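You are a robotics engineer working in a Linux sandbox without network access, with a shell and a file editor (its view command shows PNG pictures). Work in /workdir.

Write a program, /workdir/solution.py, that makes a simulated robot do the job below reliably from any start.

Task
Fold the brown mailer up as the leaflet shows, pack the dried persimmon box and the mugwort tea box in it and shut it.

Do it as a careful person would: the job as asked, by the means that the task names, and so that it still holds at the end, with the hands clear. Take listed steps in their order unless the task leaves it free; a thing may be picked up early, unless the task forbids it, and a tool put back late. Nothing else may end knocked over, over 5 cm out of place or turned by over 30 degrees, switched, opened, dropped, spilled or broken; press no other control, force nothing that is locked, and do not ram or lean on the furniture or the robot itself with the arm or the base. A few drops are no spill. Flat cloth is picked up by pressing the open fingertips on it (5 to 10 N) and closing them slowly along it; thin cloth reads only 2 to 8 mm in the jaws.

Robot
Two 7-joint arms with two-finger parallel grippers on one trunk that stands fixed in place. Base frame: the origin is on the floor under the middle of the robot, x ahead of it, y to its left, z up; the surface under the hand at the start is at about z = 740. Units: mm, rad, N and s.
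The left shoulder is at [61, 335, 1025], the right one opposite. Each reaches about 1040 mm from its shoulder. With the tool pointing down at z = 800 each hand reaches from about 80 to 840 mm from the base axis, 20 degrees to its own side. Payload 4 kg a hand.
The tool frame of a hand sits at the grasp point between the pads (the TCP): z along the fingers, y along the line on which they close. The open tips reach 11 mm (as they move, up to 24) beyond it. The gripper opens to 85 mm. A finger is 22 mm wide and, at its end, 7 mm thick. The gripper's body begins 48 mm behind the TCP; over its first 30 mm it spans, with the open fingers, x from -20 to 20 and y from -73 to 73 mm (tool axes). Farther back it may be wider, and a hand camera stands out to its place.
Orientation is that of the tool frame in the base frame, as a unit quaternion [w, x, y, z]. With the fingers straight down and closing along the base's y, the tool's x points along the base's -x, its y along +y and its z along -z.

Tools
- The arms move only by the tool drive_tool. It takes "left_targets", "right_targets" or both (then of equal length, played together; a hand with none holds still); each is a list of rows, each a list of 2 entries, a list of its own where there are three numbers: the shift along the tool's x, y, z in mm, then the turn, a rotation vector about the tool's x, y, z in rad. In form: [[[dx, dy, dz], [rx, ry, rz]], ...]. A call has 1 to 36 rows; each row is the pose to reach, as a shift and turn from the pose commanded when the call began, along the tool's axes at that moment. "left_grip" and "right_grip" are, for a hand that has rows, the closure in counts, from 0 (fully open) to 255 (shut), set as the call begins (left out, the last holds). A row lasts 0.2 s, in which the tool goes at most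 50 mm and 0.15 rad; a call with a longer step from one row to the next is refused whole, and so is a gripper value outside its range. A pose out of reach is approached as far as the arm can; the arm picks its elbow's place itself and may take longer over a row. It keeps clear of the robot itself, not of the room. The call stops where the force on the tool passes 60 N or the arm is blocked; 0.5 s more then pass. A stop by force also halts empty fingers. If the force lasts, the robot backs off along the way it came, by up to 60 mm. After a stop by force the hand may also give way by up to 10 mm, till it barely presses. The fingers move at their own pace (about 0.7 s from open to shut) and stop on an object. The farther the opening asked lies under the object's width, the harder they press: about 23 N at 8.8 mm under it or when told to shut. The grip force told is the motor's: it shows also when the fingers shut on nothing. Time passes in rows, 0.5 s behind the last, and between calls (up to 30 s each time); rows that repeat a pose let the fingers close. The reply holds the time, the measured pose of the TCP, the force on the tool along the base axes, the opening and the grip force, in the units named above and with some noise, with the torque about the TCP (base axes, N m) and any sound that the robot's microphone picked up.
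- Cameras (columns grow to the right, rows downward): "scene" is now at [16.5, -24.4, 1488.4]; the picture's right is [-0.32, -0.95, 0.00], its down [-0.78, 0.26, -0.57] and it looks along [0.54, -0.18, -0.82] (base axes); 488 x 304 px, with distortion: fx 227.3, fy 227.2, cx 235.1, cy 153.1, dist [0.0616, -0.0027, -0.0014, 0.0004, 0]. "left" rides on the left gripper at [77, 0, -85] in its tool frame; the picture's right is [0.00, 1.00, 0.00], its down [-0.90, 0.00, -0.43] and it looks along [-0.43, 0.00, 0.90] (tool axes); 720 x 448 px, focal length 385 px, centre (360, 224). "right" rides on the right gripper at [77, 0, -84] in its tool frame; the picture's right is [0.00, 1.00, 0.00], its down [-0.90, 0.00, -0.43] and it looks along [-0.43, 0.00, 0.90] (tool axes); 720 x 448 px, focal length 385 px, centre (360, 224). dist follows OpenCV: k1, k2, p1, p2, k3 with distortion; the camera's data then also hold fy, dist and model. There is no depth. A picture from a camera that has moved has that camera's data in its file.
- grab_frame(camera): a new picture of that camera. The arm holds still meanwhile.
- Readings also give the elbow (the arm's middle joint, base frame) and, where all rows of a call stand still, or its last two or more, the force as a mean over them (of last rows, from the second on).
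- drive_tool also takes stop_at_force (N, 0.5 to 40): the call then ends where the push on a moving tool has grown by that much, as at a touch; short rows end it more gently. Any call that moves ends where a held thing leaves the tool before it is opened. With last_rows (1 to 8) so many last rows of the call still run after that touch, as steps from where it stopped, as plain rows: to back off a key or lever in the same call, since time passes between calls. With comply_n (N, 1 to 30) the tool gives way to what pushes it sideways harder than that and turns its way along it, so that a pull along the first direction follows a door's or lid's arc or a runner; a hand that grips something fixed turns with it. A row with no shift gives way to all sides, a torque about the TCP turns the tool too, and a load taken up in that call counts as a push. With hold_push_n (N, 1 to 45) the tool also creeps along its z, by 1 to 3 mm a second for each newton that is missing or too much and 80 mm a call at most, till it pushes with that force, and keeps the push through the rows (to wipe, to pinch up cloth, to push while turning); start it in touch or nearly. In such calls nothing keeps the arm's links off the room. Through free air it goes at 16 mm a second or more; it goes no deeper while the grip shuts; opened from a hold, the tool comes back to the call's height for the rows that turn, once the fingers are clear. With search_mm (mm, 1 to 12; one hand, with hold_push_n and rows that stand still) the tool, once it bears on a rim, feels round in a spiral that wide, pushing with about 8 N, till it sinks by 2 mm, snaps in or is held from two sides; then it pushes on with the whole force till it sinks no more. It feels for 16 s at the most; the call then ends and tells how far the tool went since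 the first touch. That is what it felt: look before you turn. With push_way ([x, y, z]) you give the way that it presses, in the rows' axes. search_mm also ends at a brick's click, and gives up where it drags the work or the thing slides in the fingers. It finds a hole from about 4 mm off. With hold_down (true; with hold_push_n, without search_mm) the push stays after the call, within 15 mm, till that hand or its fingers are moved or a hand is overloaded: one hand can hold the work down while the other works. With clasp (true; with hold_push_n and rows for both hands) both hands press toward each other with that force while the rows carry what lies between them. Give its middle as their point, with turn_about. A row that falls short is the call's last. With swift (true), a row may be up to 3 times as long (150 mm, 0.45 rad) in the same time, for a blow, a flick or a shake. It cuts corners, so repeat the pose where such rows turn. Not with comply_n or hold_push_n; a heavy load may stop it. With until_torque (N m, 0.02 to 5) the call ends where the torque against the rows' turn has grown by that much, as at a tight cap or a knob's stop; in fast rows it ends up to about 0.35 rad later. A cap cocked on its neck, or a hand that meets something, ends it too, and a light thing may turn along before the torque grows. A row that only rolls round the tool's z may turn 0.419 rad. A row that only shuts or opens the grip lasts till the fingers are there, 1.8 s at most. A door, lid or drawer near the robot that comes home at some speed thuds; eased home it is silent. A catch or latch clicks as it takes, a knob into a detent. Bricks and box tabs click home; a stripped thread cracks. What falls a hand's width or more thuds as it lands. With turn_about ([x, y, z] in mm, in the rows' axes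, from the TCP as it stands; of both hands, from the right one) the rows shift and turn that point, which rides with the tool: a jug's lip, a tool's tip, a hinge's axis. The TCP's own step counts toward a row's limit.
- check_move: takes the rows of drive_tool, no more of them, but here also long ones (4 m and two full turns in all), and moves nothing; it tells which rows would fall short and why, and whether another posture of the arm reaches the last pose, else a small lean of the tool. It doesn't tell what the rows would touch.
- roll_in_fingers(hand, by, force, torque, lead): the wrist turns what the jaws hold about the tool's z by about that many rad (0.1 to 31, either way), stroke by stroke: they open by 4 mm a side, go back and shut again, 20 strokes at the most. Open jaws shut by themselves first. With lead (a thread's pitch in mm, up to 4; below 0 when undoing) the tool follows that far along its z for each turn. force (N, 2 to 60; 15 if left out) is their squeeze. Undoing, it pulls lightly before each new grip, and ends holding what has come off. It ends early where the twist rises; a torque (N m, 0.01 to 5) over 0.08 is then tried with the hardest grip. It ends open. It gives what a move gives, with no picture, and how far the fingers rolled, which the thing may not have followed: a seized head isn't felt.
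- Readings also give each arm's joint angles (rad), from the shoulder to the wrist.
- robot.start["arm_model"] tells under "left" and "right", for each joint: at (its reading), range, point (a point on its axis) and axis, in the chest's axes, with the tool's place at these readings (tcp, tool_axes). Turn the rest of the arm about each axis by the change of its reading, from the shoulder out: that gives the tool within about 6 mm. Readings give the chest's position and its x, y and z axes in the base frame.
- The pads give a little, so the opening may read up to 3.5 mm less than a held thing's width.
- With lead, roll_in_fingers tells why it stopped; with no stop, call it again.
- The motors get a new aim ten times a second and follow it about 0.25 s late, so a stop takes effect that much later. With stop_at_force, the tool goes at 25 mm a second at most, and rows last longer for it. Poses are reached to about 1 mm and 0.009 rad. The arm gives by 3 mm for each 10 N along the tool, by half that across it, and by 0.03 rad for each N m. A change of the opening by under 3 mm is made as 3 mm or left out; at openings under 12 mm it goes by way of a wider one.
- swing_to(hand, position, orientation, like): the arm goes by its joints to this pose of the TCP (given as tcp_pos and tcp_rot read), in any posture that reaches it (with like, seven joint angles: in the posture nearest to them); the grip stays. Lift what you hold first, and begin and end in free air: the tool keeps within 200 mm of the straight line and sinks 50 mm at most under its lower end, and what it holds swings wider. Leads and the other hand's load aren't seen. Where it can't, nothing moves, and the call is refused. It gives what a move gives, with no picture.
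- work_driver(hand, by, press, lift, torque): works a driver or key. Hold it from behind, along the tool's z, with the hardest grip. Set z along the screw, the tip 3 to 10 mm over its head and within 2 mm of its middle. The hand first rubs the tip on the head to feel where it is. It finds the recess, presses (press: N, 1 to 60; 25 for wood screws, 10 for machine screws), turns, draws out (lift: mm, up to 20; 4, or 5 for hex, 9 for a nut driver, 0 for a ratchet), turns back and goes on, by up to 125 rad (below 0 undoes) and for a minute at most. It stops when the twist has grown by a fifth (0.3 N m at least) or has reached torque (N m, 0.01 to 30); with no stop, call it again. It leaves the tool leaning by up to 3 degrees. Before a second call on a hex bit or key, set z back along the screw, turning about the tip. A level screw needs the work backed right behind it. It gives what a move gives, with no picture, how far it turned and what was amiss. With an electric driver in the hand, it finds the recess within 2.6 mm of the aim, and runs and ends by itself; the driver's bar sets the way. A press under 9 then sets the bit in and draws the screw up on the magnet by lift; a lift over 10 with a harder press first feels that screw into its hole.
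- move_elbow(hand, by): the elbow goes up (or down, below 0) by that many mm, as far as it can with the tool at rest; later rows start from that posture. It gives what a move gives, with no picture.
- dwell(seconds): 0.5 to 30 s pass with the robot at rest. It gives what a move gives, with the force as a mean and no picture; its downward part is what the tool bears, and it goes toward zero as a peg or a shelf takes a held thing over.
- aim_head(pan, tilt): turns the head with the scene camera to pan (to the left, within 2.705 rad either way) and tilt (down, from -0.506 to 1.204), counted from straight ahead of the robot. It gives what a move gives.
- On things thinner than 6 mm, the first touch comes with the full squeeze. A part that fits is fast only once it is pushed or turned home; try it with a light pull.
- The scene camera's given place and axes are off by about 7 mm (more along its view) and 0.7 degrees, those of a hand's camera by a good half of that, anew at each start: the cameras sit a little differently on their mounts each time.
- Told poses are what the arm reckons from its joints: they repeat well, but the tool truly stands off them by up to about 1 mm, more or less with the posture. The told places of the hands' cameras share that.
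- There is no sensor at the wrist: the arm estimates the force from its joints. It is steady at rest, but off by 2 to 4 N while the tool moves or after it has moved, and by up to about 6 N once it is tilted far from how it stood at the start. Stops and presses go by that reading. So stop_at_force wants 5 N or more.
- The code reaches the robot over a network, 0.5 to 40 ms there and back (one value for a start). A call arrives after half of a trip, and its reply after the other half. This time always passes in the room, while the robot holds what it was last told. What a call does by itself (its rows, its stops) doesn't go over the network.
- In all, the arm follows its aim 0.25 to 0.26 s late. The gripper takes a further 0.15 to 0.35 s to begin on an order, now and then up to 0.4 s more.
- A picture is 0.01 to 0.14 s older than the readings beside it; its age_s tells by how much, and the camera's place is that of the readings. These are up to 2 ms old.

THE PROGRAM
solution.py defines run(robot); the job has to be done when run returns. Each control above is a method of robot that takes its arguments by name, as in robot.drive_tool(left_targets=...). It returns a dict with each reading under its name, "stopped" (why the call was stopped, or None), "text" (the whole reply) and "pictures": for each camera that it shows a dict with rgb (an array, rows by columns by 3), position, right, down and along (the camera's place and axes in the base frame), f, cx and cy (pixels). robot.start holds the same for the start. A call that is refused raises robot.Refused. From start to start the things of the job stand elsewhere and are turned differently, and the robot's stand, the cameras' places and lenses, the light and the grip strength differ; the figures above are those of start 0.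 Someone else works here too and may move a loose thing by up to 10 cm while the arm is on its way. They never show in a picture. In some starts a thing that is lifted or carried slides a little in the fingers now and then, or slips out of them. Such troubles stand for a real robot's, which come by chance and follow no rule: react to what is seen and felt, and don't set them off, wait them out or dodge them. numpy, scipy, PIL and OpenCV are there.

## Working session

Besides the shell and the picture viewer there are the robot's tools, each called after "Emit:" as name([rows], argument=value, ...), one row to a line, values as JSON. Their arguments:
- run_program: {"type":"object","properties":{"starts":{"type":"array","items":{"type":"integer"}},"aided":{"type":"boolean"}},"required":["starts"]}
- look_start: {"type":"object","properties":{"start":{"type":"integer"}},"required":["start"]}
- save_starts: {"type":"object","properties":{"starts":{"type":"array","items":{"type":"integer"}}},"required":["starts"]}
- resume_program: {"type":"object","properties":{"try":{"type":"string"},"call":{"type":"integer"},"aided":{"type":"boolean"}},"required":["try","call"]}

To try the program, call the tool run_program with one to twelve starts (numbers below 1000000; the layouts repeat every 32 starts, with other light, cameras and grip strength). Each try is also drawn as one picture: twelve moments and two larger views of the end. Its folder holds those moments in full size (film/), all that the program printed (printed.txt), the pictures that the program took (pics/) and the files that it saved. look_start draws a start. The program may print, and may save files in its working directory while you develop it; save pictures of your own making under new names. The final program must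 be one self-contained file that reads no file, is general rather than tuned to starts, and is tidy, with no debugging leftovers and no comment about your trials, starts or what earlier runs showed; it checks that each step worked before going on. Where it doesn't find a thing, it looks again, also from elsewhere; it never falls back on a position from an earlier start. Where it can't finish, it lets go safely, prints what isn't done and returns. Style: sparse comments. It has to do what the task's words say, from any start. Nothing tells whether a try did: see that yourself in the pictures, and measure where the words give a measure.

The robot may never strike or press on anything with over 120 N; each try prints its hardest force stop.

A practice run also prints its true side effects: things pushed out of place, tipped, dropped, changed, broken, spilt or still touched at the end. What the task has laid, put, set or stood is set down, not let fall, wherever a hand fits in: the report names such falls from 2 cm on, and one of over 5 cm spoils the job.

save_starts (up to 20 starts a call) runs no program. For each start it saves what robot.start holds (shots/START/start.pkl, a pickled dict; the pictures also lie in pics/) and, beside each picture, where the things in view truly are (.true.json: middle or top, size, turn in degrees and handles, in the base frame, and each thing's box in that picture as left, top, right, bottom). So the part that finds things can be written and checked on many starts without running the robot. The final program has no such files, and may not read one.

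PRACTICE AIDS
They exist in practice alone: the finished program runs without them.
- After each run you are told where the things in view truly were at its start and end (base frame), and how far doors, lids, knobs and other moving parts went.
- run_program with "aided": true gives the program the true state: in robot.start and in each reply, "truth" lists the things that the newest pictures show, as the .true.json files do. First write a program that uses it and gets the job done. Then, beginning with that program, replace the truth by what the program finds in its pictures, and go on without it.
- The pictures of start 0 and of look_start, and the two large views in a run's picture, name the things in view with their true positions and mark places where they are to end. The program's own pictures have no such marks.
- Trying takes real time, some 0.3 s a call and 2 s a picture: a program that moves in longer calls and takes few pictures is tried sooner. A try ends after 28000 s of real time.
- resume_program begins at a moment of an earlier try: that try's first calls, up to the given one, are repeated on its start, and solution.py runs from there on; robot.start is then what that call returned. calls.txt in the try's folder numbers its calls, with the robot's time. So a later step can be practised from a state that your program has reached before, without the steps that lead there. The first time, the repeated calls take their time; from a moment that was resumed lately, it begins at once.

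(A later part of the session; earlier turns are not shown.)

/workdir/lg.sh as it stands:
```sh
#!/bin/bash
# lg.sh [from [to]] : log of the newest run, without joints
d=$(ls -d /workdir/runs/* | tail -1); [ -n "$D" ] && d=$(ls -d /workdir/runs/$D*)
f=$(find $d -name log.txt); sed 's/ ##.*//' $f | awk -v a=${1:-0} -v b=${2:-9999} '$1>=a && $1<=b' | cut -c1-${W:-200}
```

Emit:
resume_program(try="018_start4", call=13, aided=true)

```text
start 4: the program ran to its end; ended at 199 s after 71 calls; force stops 0; side effects: parcel is still touched; picture: runs/019_start4/film.png
truly, at the start (base frame, mm): brown mailer middle [569.0, -169.0, 741.0], turned -45.0 degrees; dried persimmon box middle [643.0, 215.0, 750.0], turned -99.0 degrees; brown mailer inside top [572.0, -166.0, 743.0], turned -45.0 degrees; mugwort tea box middle [680.0, -475.0, 749.0], turned -90.0 degrees; brown mailer left inner wall middle [428.0, -28.0, 741.0], turned to 0.0 degrees (shut 90.0, open 0.0); brown mailer left wall top middle [452.0, -52.0, 741.0], turned to 0.0 degrees (shut 90.0, open 0.0); brown mailer left outer wall middle [477.0, -77.0, 741.0], turned to -0.0 degrees (shut 90.0, open 0.0); brown mailer left back ear middle [546.0, -20.0, 741.0], turned to 0.0 degrees (shut 90.0, open 0.0); brown mailer left front ear middle [420.0, -146.0, 741.0], turned to -0.0 degrees (shut 90.0, open 0.0); brown mailer front wall middle [505.0, -233.0, 741.0], turned to 0.0 degrees (shut 90.0, open 0.0); brown mailer right front ear middle [592.0, -317.0, 741.0], turned to -0.0 degrees (shut 90.0, open 0.0); brown mailer left lid wing middle [618.0, 37.0, 741.0], turned to 0.0 degrees (shut 90.0, open 0.0); brown mailer right outer wall middle [661.0, -260.0, 741.0], turned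 to -0.0 degrees (shut 90.0, open 0.0); brown mailer back wall middle [633.0, -104.0, 741.0], turned to -0.0 degrees (shut 90.0, open 0.0); brown mailer right wall top middle [686.0, -285.0, 741.0], turned to 0.0 degrees (shut 90.0, open 0.0); brown mailer right inner wall middle [710.0, -309.0, 741.0], turned to 0.0 degrees (shut 90.0, open 0.0)
truly, at the end (base frame, mm): brown mailer middle [513.0, -23.0, 741.0], turned -88.0 degrees; dried persimmon box middle [643.0, 215.0, 750.0], turned -99.0 degrees; brown mailer inside top [517.0, -23.0, 743.0], turned -88.0 degrees; mugwort tea box middle [680.0, -475.0, 749.0], turned -90.0 degrees; brown mailer right front ear middle [473.0, -123.0, 778.0], turned to 83.0 degrees (shut 90.0, open 0.0); brown mailer right back ear middle [564.0, -119.0, 780.0], turned to 82.5 degrees (shut 90.0, open 0.0); brown mailer right outer wall middle [518.0, -153.0, 742.0], turned to 0.1 degrees (shut 90.0, open 0.0); brown mailer front wall middle [444.0, -26.0, 771.0], turned to 72.1 degrees (shut 90.0, open 0.0); brown mailer left front ear middle [465.0, 75.0, 778.0], turned to 79.4 degrees (shut 90.0, open 0.0); brown mailer left back ear middle [556.0, 77.0, 780.0], turned to 81.8 degrees (shut 90.0, open 0.0); brown mailer back wall middle [584.0, -20.0, 770.0], turned to 66.2 degrees (shut 90.0, open 0.0); brown mailer right wall top middle [519.0, -188.0, 742.0], turned to -0.1 degrees (shut 90.0, open 0.0); brown mailer left lid wing middle [617.0, 92.0, 852.0], turned to 0.1 degrees (shut 90.0, open 0.0); brown mailer left inner wall middle [506.0, 144.0, 774.0], turned to 81.6 degrees (shut 90.0, open 0.0); brown mailer left outer wall middle [507.0, 107.0, 742.0], turned to 0.7 degrees (shut 90.0, open 0.0); brown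 mailer left wall top middle [506.0, 142.0, 743.0], turned to 8.2 degrees (shut 90.0, open 0.0)
truly, parts that move: brown mailer left inner wall turns from 90 (shut) to 0 (open) degrees: 0 at the start, 0 to 145.9 on the way, 81.6 at the end; brown mailer left wall top turns from 90 (shut) to 0 (open) degrees: 0 at the start, -0.2 to 21.8 on the way, 8.2 at the end; brown mailer left outer wall turns from 90 (shut) to 0 (open) degrees: -0 at the start, -0 to 3.3 on the way, 0.7 at the end; brown mailer left back ear turns from 90 (shut) to 0 (open) degrees: 0 at the start, -0.1 to 143.2 on the way, 81.8 at the end; brown mailer left front ear turns from 90 (shut) to 0 (open) degrees: -0 at the start, -0.2 to 145.7 on the way, 79.4 at the end; brown mailer front wall turns from 90 (shut) to 0 (open) degrees: 0 at the start, 0 to 134.1 on the way, 72.1 at the end; brown mailer right front ear turns from 90 (shut) to 0 (open) degrees: -0 at the start, -0.2 to 145.3 on the way, 83 at the end; brown mailer left lid wing turns from 90 (shut) to 0 (open) degrees: 0 at the start, 0 to 0.1 on the way, 0.1 at the end
```

```bash
cd /workdir; ./lg.sh 13
```

```text
13 raise_back:303 t44.6 R[190.9 -117.4 21.3] F[-4 -2 2] o3 rlw=33 M[507, -22, 741] 0 0 
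14 raise_back:305 t49.9 R[-17.4 -123.9 106.8] F[1 -2 3] o7 bw=134 fw=1 l=-10 rlw=-9 M[507, -23, 741] 0 0 
15 raise_back:306 t57.5 L[-34.1 8.7 10.3] F[-3 3 19] o0 R[-17.8 -123.9 106.6] F[1 -3 2] o7 bw=134 fw=1 l=-10 rlw=-10 M[507, -23, 741] 0 0 
16 raise_back:307 t60.4 R[84.5 -123.8 130.3] F[-5 -4 -1] o3 bw=79 fw=1 l=-1 rlw=4 M[508, -23, 742] 0 0 
17 raise_back:308 t61.5 R[84.3 -123.8 129.5] F[-4 -2 0] o30 bw=75 fw=1 l=-1 rlw=4 M[508, -23, 741] 0 0 
18 raise_back:309 t63.4 R[79.8 -182.7 130.7] F[-4 -2 -1] o30 bw=75 fw=1 rlw=4 M[508, -23, 741] 0 0 
19 let_go:246 t64.5 L[-34.8 10.8 34.1] F[2 1 1] o0 bw=75 fw=1 l=-1 rlw=4 M[507, -22, 741] 0 0 
20 raise_front:326 t74.1 L[16.0 55.6 54.3] F[1 -1 1] o0 R[-135.1 -22.8 3.0] F[0 2 1] o0 bw=75 fw=1 l=-1 M[507, -22, 741] 0 0 
21 press:242 t74.8 L[15.1 54.7 14.0] F[0 -1 1] o0 bw=75 fw=1 l=-1 M[507, -22, 741] 0 0 
22 press:243 t76.1 L[16.1 55.2 2.9] F[-4 2 22] o0 bw=75 fw=1 l=-1 M[508, -23, 741] 0 0 
23 raise_front:329 t77.8 R[-108.4 -21.7 -40.3] F[-1 2 1] o0 bw=75 fw=1 l=-1 M[508, -23, 741] 0 0 
24 raise_front:330 t82.6 R[-33.0 -20.8 26.8] F[-4 2 4] o0 bw=73 fw=134 l=-1 M[511, -25, 741] 2 0 
25 raise_front:331 t90.1 L[17.9 53.4 3.3] F[-1 0 20] o0 R[-32.9 -20.9 26.7] F[-4 2 4] o0 bw=73 fw=134 l=-1 M[511, -25, 741] 2 0 
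26 raise_front:332 t92.5 R[-112.7 -22.5 53.7] F[-1 2 -1] o0 bw=73 fw=79 l=-1 M[511, -25, 741] 2 0 
27 run:449 t95.5 R[-85.9 -180.2 69.6] F[-3 -2 1] o0 bw=73 fw=79 l=-1 M[511, -25, 741] 2 0 
28 fold_ears:348 t96.2 R[-86.3 -174.2 31.5] F[-3 -3 1] o0 bw=73 fw=79 M[511, -25, 741] 2 0 
29 fold_ears:349 t97.2 R[-86.7 -141.3 31.3] F[-3 -3 2] o0 bw=73 fw=79 M[511, -25, 741] 2 0 
30 fold_ears:350 t100.9 R[-30.8 -62.5 32.7] F[-3 -3 1] o0 bw=73 fw=74 rfe=145 M[511, -25, 741] 2 0 
31 fold_ears:351 t105.4 L[15.7 54.9 3.3] F[-1 0 20] o0 R[-31.1 -63.1 32.4] F[-3 -3 1] o0 bw=73 fw=73 rfe=145 M[511, -25, 741] 2 0 
32 fold_ears:352 t108.1 R[-30.7 -173.5 31.4] F[-4 -2 1] o0 bw=73 fw=71 rfe=83 M[511, -25, 741] 2 0 
33 fold_ears:348 t109.4 R[87.8 -173.7 32.1] F[-4 -2 0] o0 bw=73 fw=71 rlw=4 M[511, -25, 741] 2 0 
34 fold_ears:349 t110.3 R[87.3 -140.7 32.3] F[-4 -2 1] o0 bw=73 fw=71 rlw=4 M[511, -25, 741] 2 0 
35 fold_ears:350 t114.0 R[31.6 -62.1 31.8] F[-4 -4 2] o0 bw=72 fw=71 l=-1 rbe=144 rfe=83 rlw=4 M[511, -25, 741] 2 0 
36 fold_ears:351 t118.5 L[15.7 54.8 3.3] F[-1 0 20] o0 R[32.1 -62.1 32.4] F[-4 -4 1] o0 bw=70 fw=71 l=-1 rbe=144 rfe=83 rlw=4 M[511, -25, 741] 2 0 
37 fold_ears:352 t120.5 R[31.7 -173.5 31.7] F[-4 -3 2] o0 bw=68 fw=71 rbe=83 rfe=83 rlw=4 M[511, -25, 741] 2 0 
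38 let_go:246 t121.6 L[12.9 57.1 27.2] F[0 -1 0] o0 bw=68 fw=71 rbe=83 rfe=83 M[510, -24, 741] 2 0 
39 run:450 t127.3 L[-79.4 200.3 70.7] F[1 -2 2] o0 bw=68 rbe=83 rfe=83 rlw=4 M[510, -24, 741] 2 0 
40 hold_floor:356 t131.1 R[-1.9 -54.5 42.6] F[1 -2 2] o0 bw=68 fw=71 l=-1 rbe=83 rfe=83 rlw=4 M[510, -24, 741] 2 0 
41 press:242 t131.8 R[-2.0 -54.8 12.6] F[0 0 1] o0 bw=68 fw=71 rbe=83 rfe=83 rlw=4 M[510, -24, 741] 2 0 
42 press:243 t133.1 R[-2.3 -54.3 5.0] F[-8 -5 30] o0 bw=68 fw=71 rbe=83 rfe=83 rlw=4 M[511, -24, 741] 2 0 
43 fold_ears:348 t134.8 L[-86.7 175.1 33.0] F[0 -2 1] o0 bw=68 fw=71 rbe=83 rfe=83 rlw=4 M[511, -24, 741] 2 0 
44 fold_ears:349 t135.7 L[-86.2 141.8 33.4] F[1 -1 3] o0 bw=68 fw=71 rbe=83 rfe=83 rlw=4 M[511, -24, 741] 2 0 
45 fold_ears:350 t139.5 L[-30.7 63.2 32.5] F[2 -1 2] o0 bw=68 fw=75 lfe=146 rbe=82 rfe=83 M[511, -24, 741] 2 0 
46 fold_ears:351 t144.0 L[-30.6 63.7 32.4] F[2 -1 2] o0 R[-1.9 -54.1 5.0] F[-7 -5 29] o0 bw=68 fw=74 lfe=145 rbe=82 rfe=83 M[511, -23, 741] 2 0 
47 fold_ears:352 t145.9 L[-30.8 174.8 33.3] F[1 -2 1] o0 bw=68 fw=71 lfe=83 rbe=82 rfe=83 M[511, -23, 741] 2 0 
48 fold_ears:348 t147.1 L[88.0 174.9 32.2] F[1 -2 2] o0 bw=68 fw=71 rbe=82 rfe=83 M[511, -23, 741] 2 0 
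49 fold_ears:349 t148.1 L[88.2 141.8 32.4] F[0 -2 2] o0 bw=68 fw=71 lbe=2 rbe=82 rfe=83 M[512, -24, 741] 2 0 
50 fold_ears:350 t151.9 L[32.0 62.7 32.7] F[0 -2 2] o0 bw=72 fw=71 lbe=143 lfe=83 l=-1 rbe=82 rfe=83 M[512, -24, 741] 2 0 
51 fold_ears:351 t156.4 L[32.2 63.2 32.6] F[0 -2 2] o0 R[-1.0 -54.0 5.1] F[-6 -4 29] o0 bw=71 fw=71 lbe=142 lfe=83 l=-1 rbe=82 rfe=83 M[512, -23, 741] 2 0 
52 fold_ears:352 t159.1 L[31.6 173.7 32.8] F[0 -2 0] o0 bw=68 fw=71 lbe=82 lfe=83 rbe=82 rfe=83 M[512, -23, 741] 2 0 
53 roll_side:363 t164.8 L[0.3 249.4 50.4] F[1 0 0] o0 bw=68 fw=71 l=-1 rbe=82 rfe=83 rlw=4 M[512, -23, 741] 2 0 
54 roll_side:372 t165.6 L[0.7 247.0 8.6] F[0 0 0] o0 bw=68 fw=71 l=-1 rbe=82 rfe=83 rlw=4 M[512, -23, 741] 2 0 
55 roll_side:373 t167.6 L[0.7 235.1 -0.0] F[0 6 5] o0 bw=68 fw=71 lbe=82 lfe=83 rbe=82 rfe=83 M[512, -23, 741] 2 0 
56 roll_side:374 t171.7 L[0.5 174.9 62.8] F[0 0 2] o0 bw=68 fw=71 lbe=82 lfe=83 liw=65 low=3 lwt=22 rbe=82 rfe=83 M[512, -23, 741] 2 0 
57 roll_side:375 t174.4 L[0.1 115.2 20.6] F[1 0 1] o0 bw=68 fw=71 lbe=82 lfe=83 liw=146 low=1 lwt=19 rbe=82 rfe=83 M[512, -23, 741] 2 0 
58 roll_side:376 t176.9 L[0.3 115.5 20.9] F[0 0 1] o0 R[-2.2 -54.3 5.6] F[-5 -4 28] o0 bw=68 fw=71 lbe=82 lfe=83 liw=146 lwt=19 rbe=82 rfe=83 M[512, -23, 741] 2 0 
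59 roll_side:377 t179.0 L[0.7 175.0 83.0] F[1 -2 -1] o0 bw=68 fw=71 lbe=82 lfe=83 liw=82 lwt=9 rbe=82 rfe=83 M[512, -23, 741] 2 0 
60 roll_side:392 t180.5 L[1.0 224.3 79.4] F[1 -1 0] o45 bw=68 fw=71 liw=82 lwt=9 l=-1 rbe=82 rfe=83 rlw=4 M[512, -23, 741] 2 0 
61 roll_side:393 t181.7 L[0.5 224.0 33.8] F[-1 -2 1] o45 bw=68 fw=71 lbe=82 lfe=83 liw=82 lwt=9 rbe=82 rfe=83 M[512, -23, 741] 2 0 
62 roll_side:396 t183.9 L[0.4 186.5 36.2] F[0 -1 1] o45 bw=68 fw=71 lbe=82 lfe=83 liw=92 low=1 lwt=9 rbe=82 rfe=83 M[512, -23, 741] 2 0 
63 roll_side:396 t186.0 L[1.1 132.1 60.8] F[1 -1 1] o45 bw=68 fw=71 lbe=82 lfe=83 liw=96 low=3 lwt=10 rbe=82 rfe=83 M[512, -23, 741] 2 0 
64 roll_side:396 t188.3 L[0.9 80.6 45.9] F[0 -1 0] o45 bw=68 fw=71 lbe=82 lfe=83 liw=82 lwt=8 rbe=82 rfe=83 M[513, -23, 741] 2 0 
65 roll_side:397 t189.8 L[1.0 77.3 30.8] F[2 -2 2] o45 bw=68 fw=72 lbe=82 lfe=84 liw=82 lwt=8 rbe=82 rfe=83 M[513, -23, 741] 2 0 
66 roll_side:399 t191.2 L[1.3 82.1 27.7] F[3 0 4] o35 bw=68 fw=72 lbe=83 lfe=84 liw=82 lwt=8 rbe=82 rfe=83 M[513, -23, 741] 2 0 
67 roll_side:399 t192.6 L[1.5 87.5 27.7] F[3 0 3] o26 bw=68 fw=73 lbe=83 lfe=84 liw=82 lwt=8 rbe=82 rfe=83 M[513, -23, 741] 2 0 
68 roll_side:399 t194.1 L[1.5 92.3 27.4] F[3 0 4] o15 bw=67 fw=73 lbe=85 lfe=84 liw=82 lwt=8 rbe=82 rfe=83 M[513, -23, 741] 2 0 
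69 roll_side:400 t195.4 L[1.7 94.1 27.8] F[4 -1 4] o0 bw=66 fw=73 lbe=89 lfe=90 liw=82 lwt=8 rbe=82 rfe=83 M[513, -23, 741] 2 0 
70 roll_side:401 t198.0 L[1.6 94.0 28.5] F[1 -1 1] o30 bw=66 fw=72 lbe=82 lfe=79 liw=82 lwt=8 rbe=82 rfe=83 M[513, -23, 741] 2 0 
71 roll_side:402 t199.3 L[1.1 95.2 96.9] F[1 -1 0] o30 bw=66 fw=72 lbe=82 lfe=79 liw=82 lwt=8 rbe=82 rfe=83 M[513, -23, 741] 2 0 
```

```bash
cd /workdir; head -3 runs/019_start4/calls.txt; tail -2 runs/019_start4/calls.txt; ls runs/019_start4 runs/019_start4/film; sed -n '24p;52p;62p;65p' $(find runs/019_start4 -name log.txt) | sed 's/.*##//'
```

```text
1 5.2 s drive_tool
2 6.3 s drive_tool
3 7.3 s drive_tool
83 198.0 s drive_tool
84 199.3 s drive_tool
runs/019_start4:
calls.txt
film
film.png
log.txt
printed.txt
solution.py

runs/019_start4/film:
00_0s.png
01_12s.png
02_28s.png
03_40s.png
04_63s.png
05_83s.png
06_101s.png
07_114s.png
08_135s.png
09_152s.png
10_184s.png
11_199s.png
 [-0.234, 1.136, -1.004, 1.691, 0.867, 0.602, 2.126][1.375, 0.833, 0.583, 2.217, -0.686, -0.274, -0.339]
 [-0.656, 1.182, -0.754, 1.728, -0.428, 0.632, 0.571][0.625, 0.82, 0.442, 1.738, -0.894, 0.768, -1.15]
 [-0.571, 1.051, -1.073, 1.847, 0.766, 0.654, 2.34][0.623, 0.82, 0.44, 1.74, -0.895, 0.764, -1.148]
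 [0.035, 0.963, -0.841, 1.573, 0.775, 0.911, 1.993][0.623, 0.82, 0.44, 1.738, -0.895, 0.764, -1.148]
```

View /workdir/runs/019_start4/film.png

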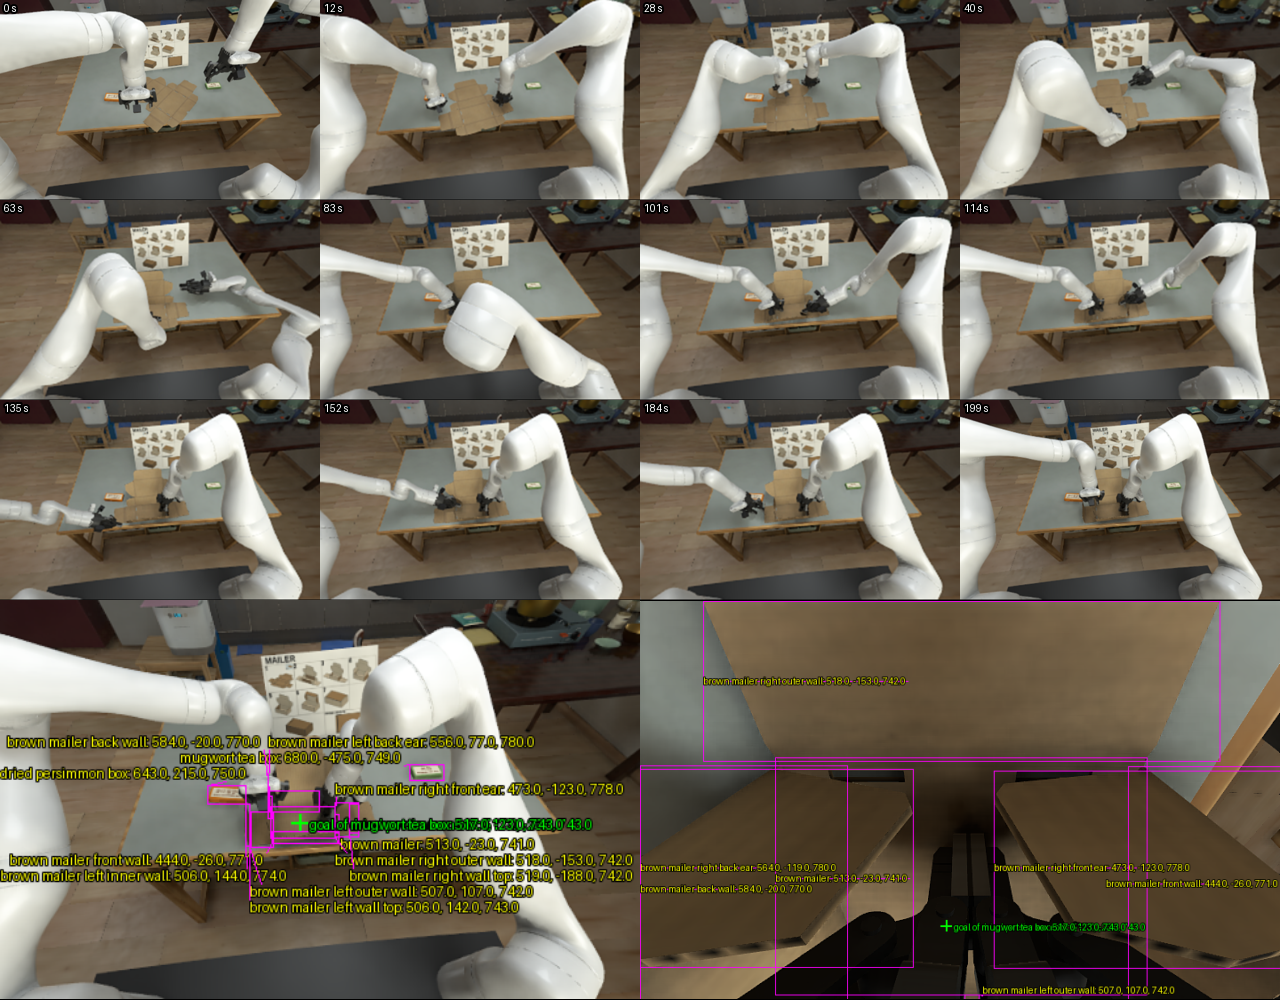

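```bash
cd /workdir && cat src/a_core.py src/b_model.py
```

```text
"""Folds a roll-end mailer from its flat blank, packs two small boxes in it and shuts it."""
import cv2
import numpy as np
from scipy.spatial.transform import Rotation

LEFT, RIGHT = 1, -1
HAND = {LEFT: 'left', RIGHT: 'right'}


class Failed(Exception):
    pass


# ---------------------------------------------------------------- geometry

def vec(*a):
    return np.array(a, float)


def unit(v):
    return np.asarray(v, float) / np.linalg.norm(v)


def sin(deg):
    return np.sin(np.radians(deg))


def cos(deg):
    return np.cos(np.radians(deg))


def turn(x=0.0, y=0.0, z=0.0):
    """Rotation matrix of a rotation vector given in degrees."""
    return Rotation.from_rotvec([x, y, z], degrees=True).as_matrix()


def rotvec(R):
    return Rotation.from_matrix(R).as_rotvec()


DOWN = np.diag([-1.0, 1.0, -1.0])


def attitude(side, roll=0.0, tilt=0.0, lean=0.0):
    """Tool down with its camera toward the robot, rolled, then pointed inward by tilt and ahead by lean."""
    return turn(x=-side * tilt) @ turn(y=-lean) @ turn(z=side * roll) @ DOWN


def attitude_angles(side, R):
    """Inverse of attitude, with the roll in the range that the wrist can pass through."""
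    x, y, z = Rotation.from_matrix(R @ DOWN).as_euler('XYZ', degrees=True)
    return vec((side * z + 50) % 360 - 50, -side * x, -y)


def tip_reach(opening):
    """How far the fingertips stand beyond the TCP."""
    return np.sqrt(57.5 ** 2 - (opening / 2 - 5.7) ** 2) - 33


def counts(opening):
    return int(np.clip(round(255 * (1 - opening / 85.2)), 0, 255))


class Frame:
    """A place on the table: x toward the lid, y to the left, z up from the table top."""

    def __init__(self, x, y, yaw, z=740.0):
        self.origin, self.yaw, self.R = vec(x, y, z), yaw, turn(z=yaw)

    def point(self, p):
        return self.origin + np.asarray(p, float) @ self.R.T

    def local(self, p):
        return (np.asarray(p, float) - self.origin) @ self.R

    def pose(self, p, R, tool_point=(0, 0, 0)):
        """The TCP pose that brings a point of the tool to p."""
        return self.point(p - R @ np.asarray(tool_point, float)), self.R @ R

    def tip(self, p, R, opening=0.0):
        return self.pose(vec(*p), R, (0, 0, tip_reach(opening)))

    def low_tip(self, p, R):
        """Like tip for shut fingers, but the height is that of their lowest corner."""
        return self.tip(vec(*p) + [0, 0, 11 * abs(R[2, 0]) + 7.5 * abs(R[2, 1])], R)


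# ---------------------------------------------------------------- motion

class Arms:
    """Drives both hands through absolute poses and keeps track of what was commanded."""

    def __init__(self, robot):
        self.robot, self.reply = robot, robot.start
        self.goal = {side: self.pose(side) for side in HAND}

    def read(self, side, name):
        return np.array(self.reply[f'{HAND[side]}_{name}'], float)

    def pose(self, side):
        w, x, y, z = self.read(side, 'tcp_rot')
        return self.read(side, 'tcp_pos'), Rotation.from_quat([x, y, z, w]).as_matrix()

    def lag(self, side):
        """How far something holds the hand off its commanded place."""
        return self.pose(side)[0] - self.goal[side][0]

    @staticmethod
    def between(side, a, b):
        (p0, R0), (p1, R1) = a, b
        change = rotvec(R0.T @ R1)
        if np.linalg.norm(change) < 0.7:
            return (lambda t: (p0 + t * (p1 - p0), R0 @ Rotation.from_rotvec(t * change).as_matrix()),
                    np.linalg.norm(change))
        a0, a1 = attitude_angles(side, R0), attitude_angles(side, R1)
        at = lambda t: (p0 + t * (p1 - p0), attitude(side, *(a0 + t * (a1 - a0))))
        steps = [np.linalg.norm(rotvec(at(t)[1].T @ at(t + 0.1)[1])) for t in np.arange(10) / 10]
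        return at, 10 * max(steps)

    def rows(self, ways, step):
        ways = {side: [self.goal[side], *way] for side, way in ways.items()}
        rows = {side: [] for side in ways}
        for i in range(1, max(map(len, ways.values()))):
            legs = {s: (w[min(i - 1, len(w) - 1)], w[min(i, len(w) - 1)]) for s, w in ways.items()}
            paths = {s: self.between(s, *leg) for s, leg in legs.items()}
            n = max(max(np.linalg.norm(b[0] - a[0]) / step, paths[s][1] / 0.14) for s, (a, b) in legs.items())
            n = max(1, int(np.ceil(n - 1e-6)))
            for side, (at, _) in paths.items():
                rows[side] += [at(k / n) for k in range(1, n + 1)]
        return rows

    def move(self, ways, step=45.0, opening=None, rest=0, **options):
        """Plays a list of poses for each hand in ways; step is the most mm for a row."""
        rows = {side: r + r[-1:] * rest for side, r in self.rows(ways, step).items()}
        for first in range(0, len(next(iter(rows.values()))), 36):
            call = dict(options)
            for side, all_rows in rows.items():
                p0, R0 = self.goal[side]
                part = all_rows[first:first + 36]
                call[f'{HAND[side]}_targets'] = [[((p - p0) @ R0).tolist(), rotvec(R0.T @ R).tolist()]
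                                                 for p, R in part]
                if opening and side in opening and first == 0:
                    call[f'{HAND[side]}_grip'] = counts(opening[side])
            self.reply = self.robot.drive_tool(**call)
            short = 'out of reach' in self.reply['text'] or 'short by' in self.reply['text']
            for side, all_rows in rows.items():
                cut = short or self.reply['stopped']
                self.goal[side] = self.pose(side) if cut else all_rows[first:first + 36][-1]
            if short:
                raise Failed('a pose is out of reach')
            if self.reply['stopped']:
                if 'stop_at_force' in options:
                    return False
                raise Failed(f"a move was stopped ({self.reply['stopped']})")
        return True

    def go(self, side, *way, opening=None, **options):
        return self.move({side: way}, opening=None if opening is None else {side: opening}, **options)

    def grip(self, side, opening):
        self.go(side, self.goal[side], opening=opening)

    def shifted(self, side, by):
        p, R = self.goal[side]
        return p + by, R

    def backed(self, side, mm):
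        p, R = self.goal[side]
        return p - mm * R[:, 2], R

    def wait(self, seconds):
        self.reply = self.robot.dwell(seconds=seconds)


# ---------------------------------------------------------------- the blank

CARD = 2.6
MID = CARD / 2
FLOOR_X, FLOOR_Y, EAR_Y, WING_Y = 59.0, 98.3, 95.0, 87.0
LID_X, TUCK_X, TOP_Y, INNER_Y, EDGE_Y = 122.4, 237.0, 161.3, 168.2, 230.3


def oblong(x0, x1, y0, y1):
    return [(x0, y0), (x1, y0), (x1, y1), (x0, y1)]


def panels():
    """Name: parent, a point on its crease, the crease's axis and its outline, all as the blank lies flat."""
    out = {
        'floor': (None, None, None, oblong(-FLOOR_X, FLOOR_X, -FLOOR_Y, FLOOR_Y)),
        'front': ('floor', (-FLOOR_X, 0), (0, 1, 0), oblong(-121.5, -FLOOR_X, -EAR_Y, EAR_Y)),
        'back': ('floor', (FLOOR_X, 0), (0, -1, 0), oblong(FLOOR_X, LID_X, -EAR_Y, EAR_Y)),
        'lid': ('back', (LID_X, 0), (0, -1, 0), oblong(LID_X, TUCK_X, -WING_Y, WING_Y)),
        'tuck': ('lid', (TUCK_X, 0), (0, -1, 0), [(TUCK_X, -82.5), (272, -82.5), (287, -76), (293.5, -61),
                                                  (293.5, 61), (287, 76), (272, 82.5), (TUCK_X, 82.5)]),
    }
    ear = [(61.5, EAR_Y), (120, EAR_Y), (118, 126), (107, 147.5), (61.5, 147.5)]
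    wing = [(124.4, WING_Y), (229, WING_Y), (211, 141.5), (173, 141.5), (152, 128), (137, 115), (127, 100)]
    for s in HAND:
        for name, parent, y, outline in (
                ('front ear', 'front', EAR_Y, [(-x, y) for x, y in ear[::-1]]),
                ('back ear', 'back', EAR_Y, ear),
                ('wing', 'lid', WING_Y, wing),
                ('outer', 'floor', FLOOR_Y, oblong(-FLOOR_X, FLOOR_X, FLOOR_Y, TOP_Y)),
                ('top', ('outer', s), TOP_Y, oblong(-56, 56, TOP_Y, INNER_Y)),
                ('inner', ('top', s), INNER_Y, [(-56, INNER_Y), (56, INNER_Y), (53, EDGE_Y), (-53, EDGE_Y)])):
            out[name, s] = (parent, (0, s * y), (s, 0, 0), [(a, s * b) for a, b in outline][::s])
    return out


PANELS = panels()


def placed(name, angles):
    """Rotation and shift that take a panel from the flat blank to where these fold angles put it."""
    parent, point, axis, _ = PANELS[name]
    if parent is None:
        return np.eye(3), np.zeros(3)
    R0, t0 = placed(parent, angles)
    R, p = turn(*(vec(*axis) * angles.get(name, 0.0))), vec(*point, MID)
    return R0 @ R, R0 @ (p - R @ p) + t0


def carried(name, angles, p, R=np.eye(3)):
    """A point and an attitude that ride on a panel."""
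    Rp, t = placed(name, angles)
    return Rp @ vec(*p) + t, Rp @ R
```

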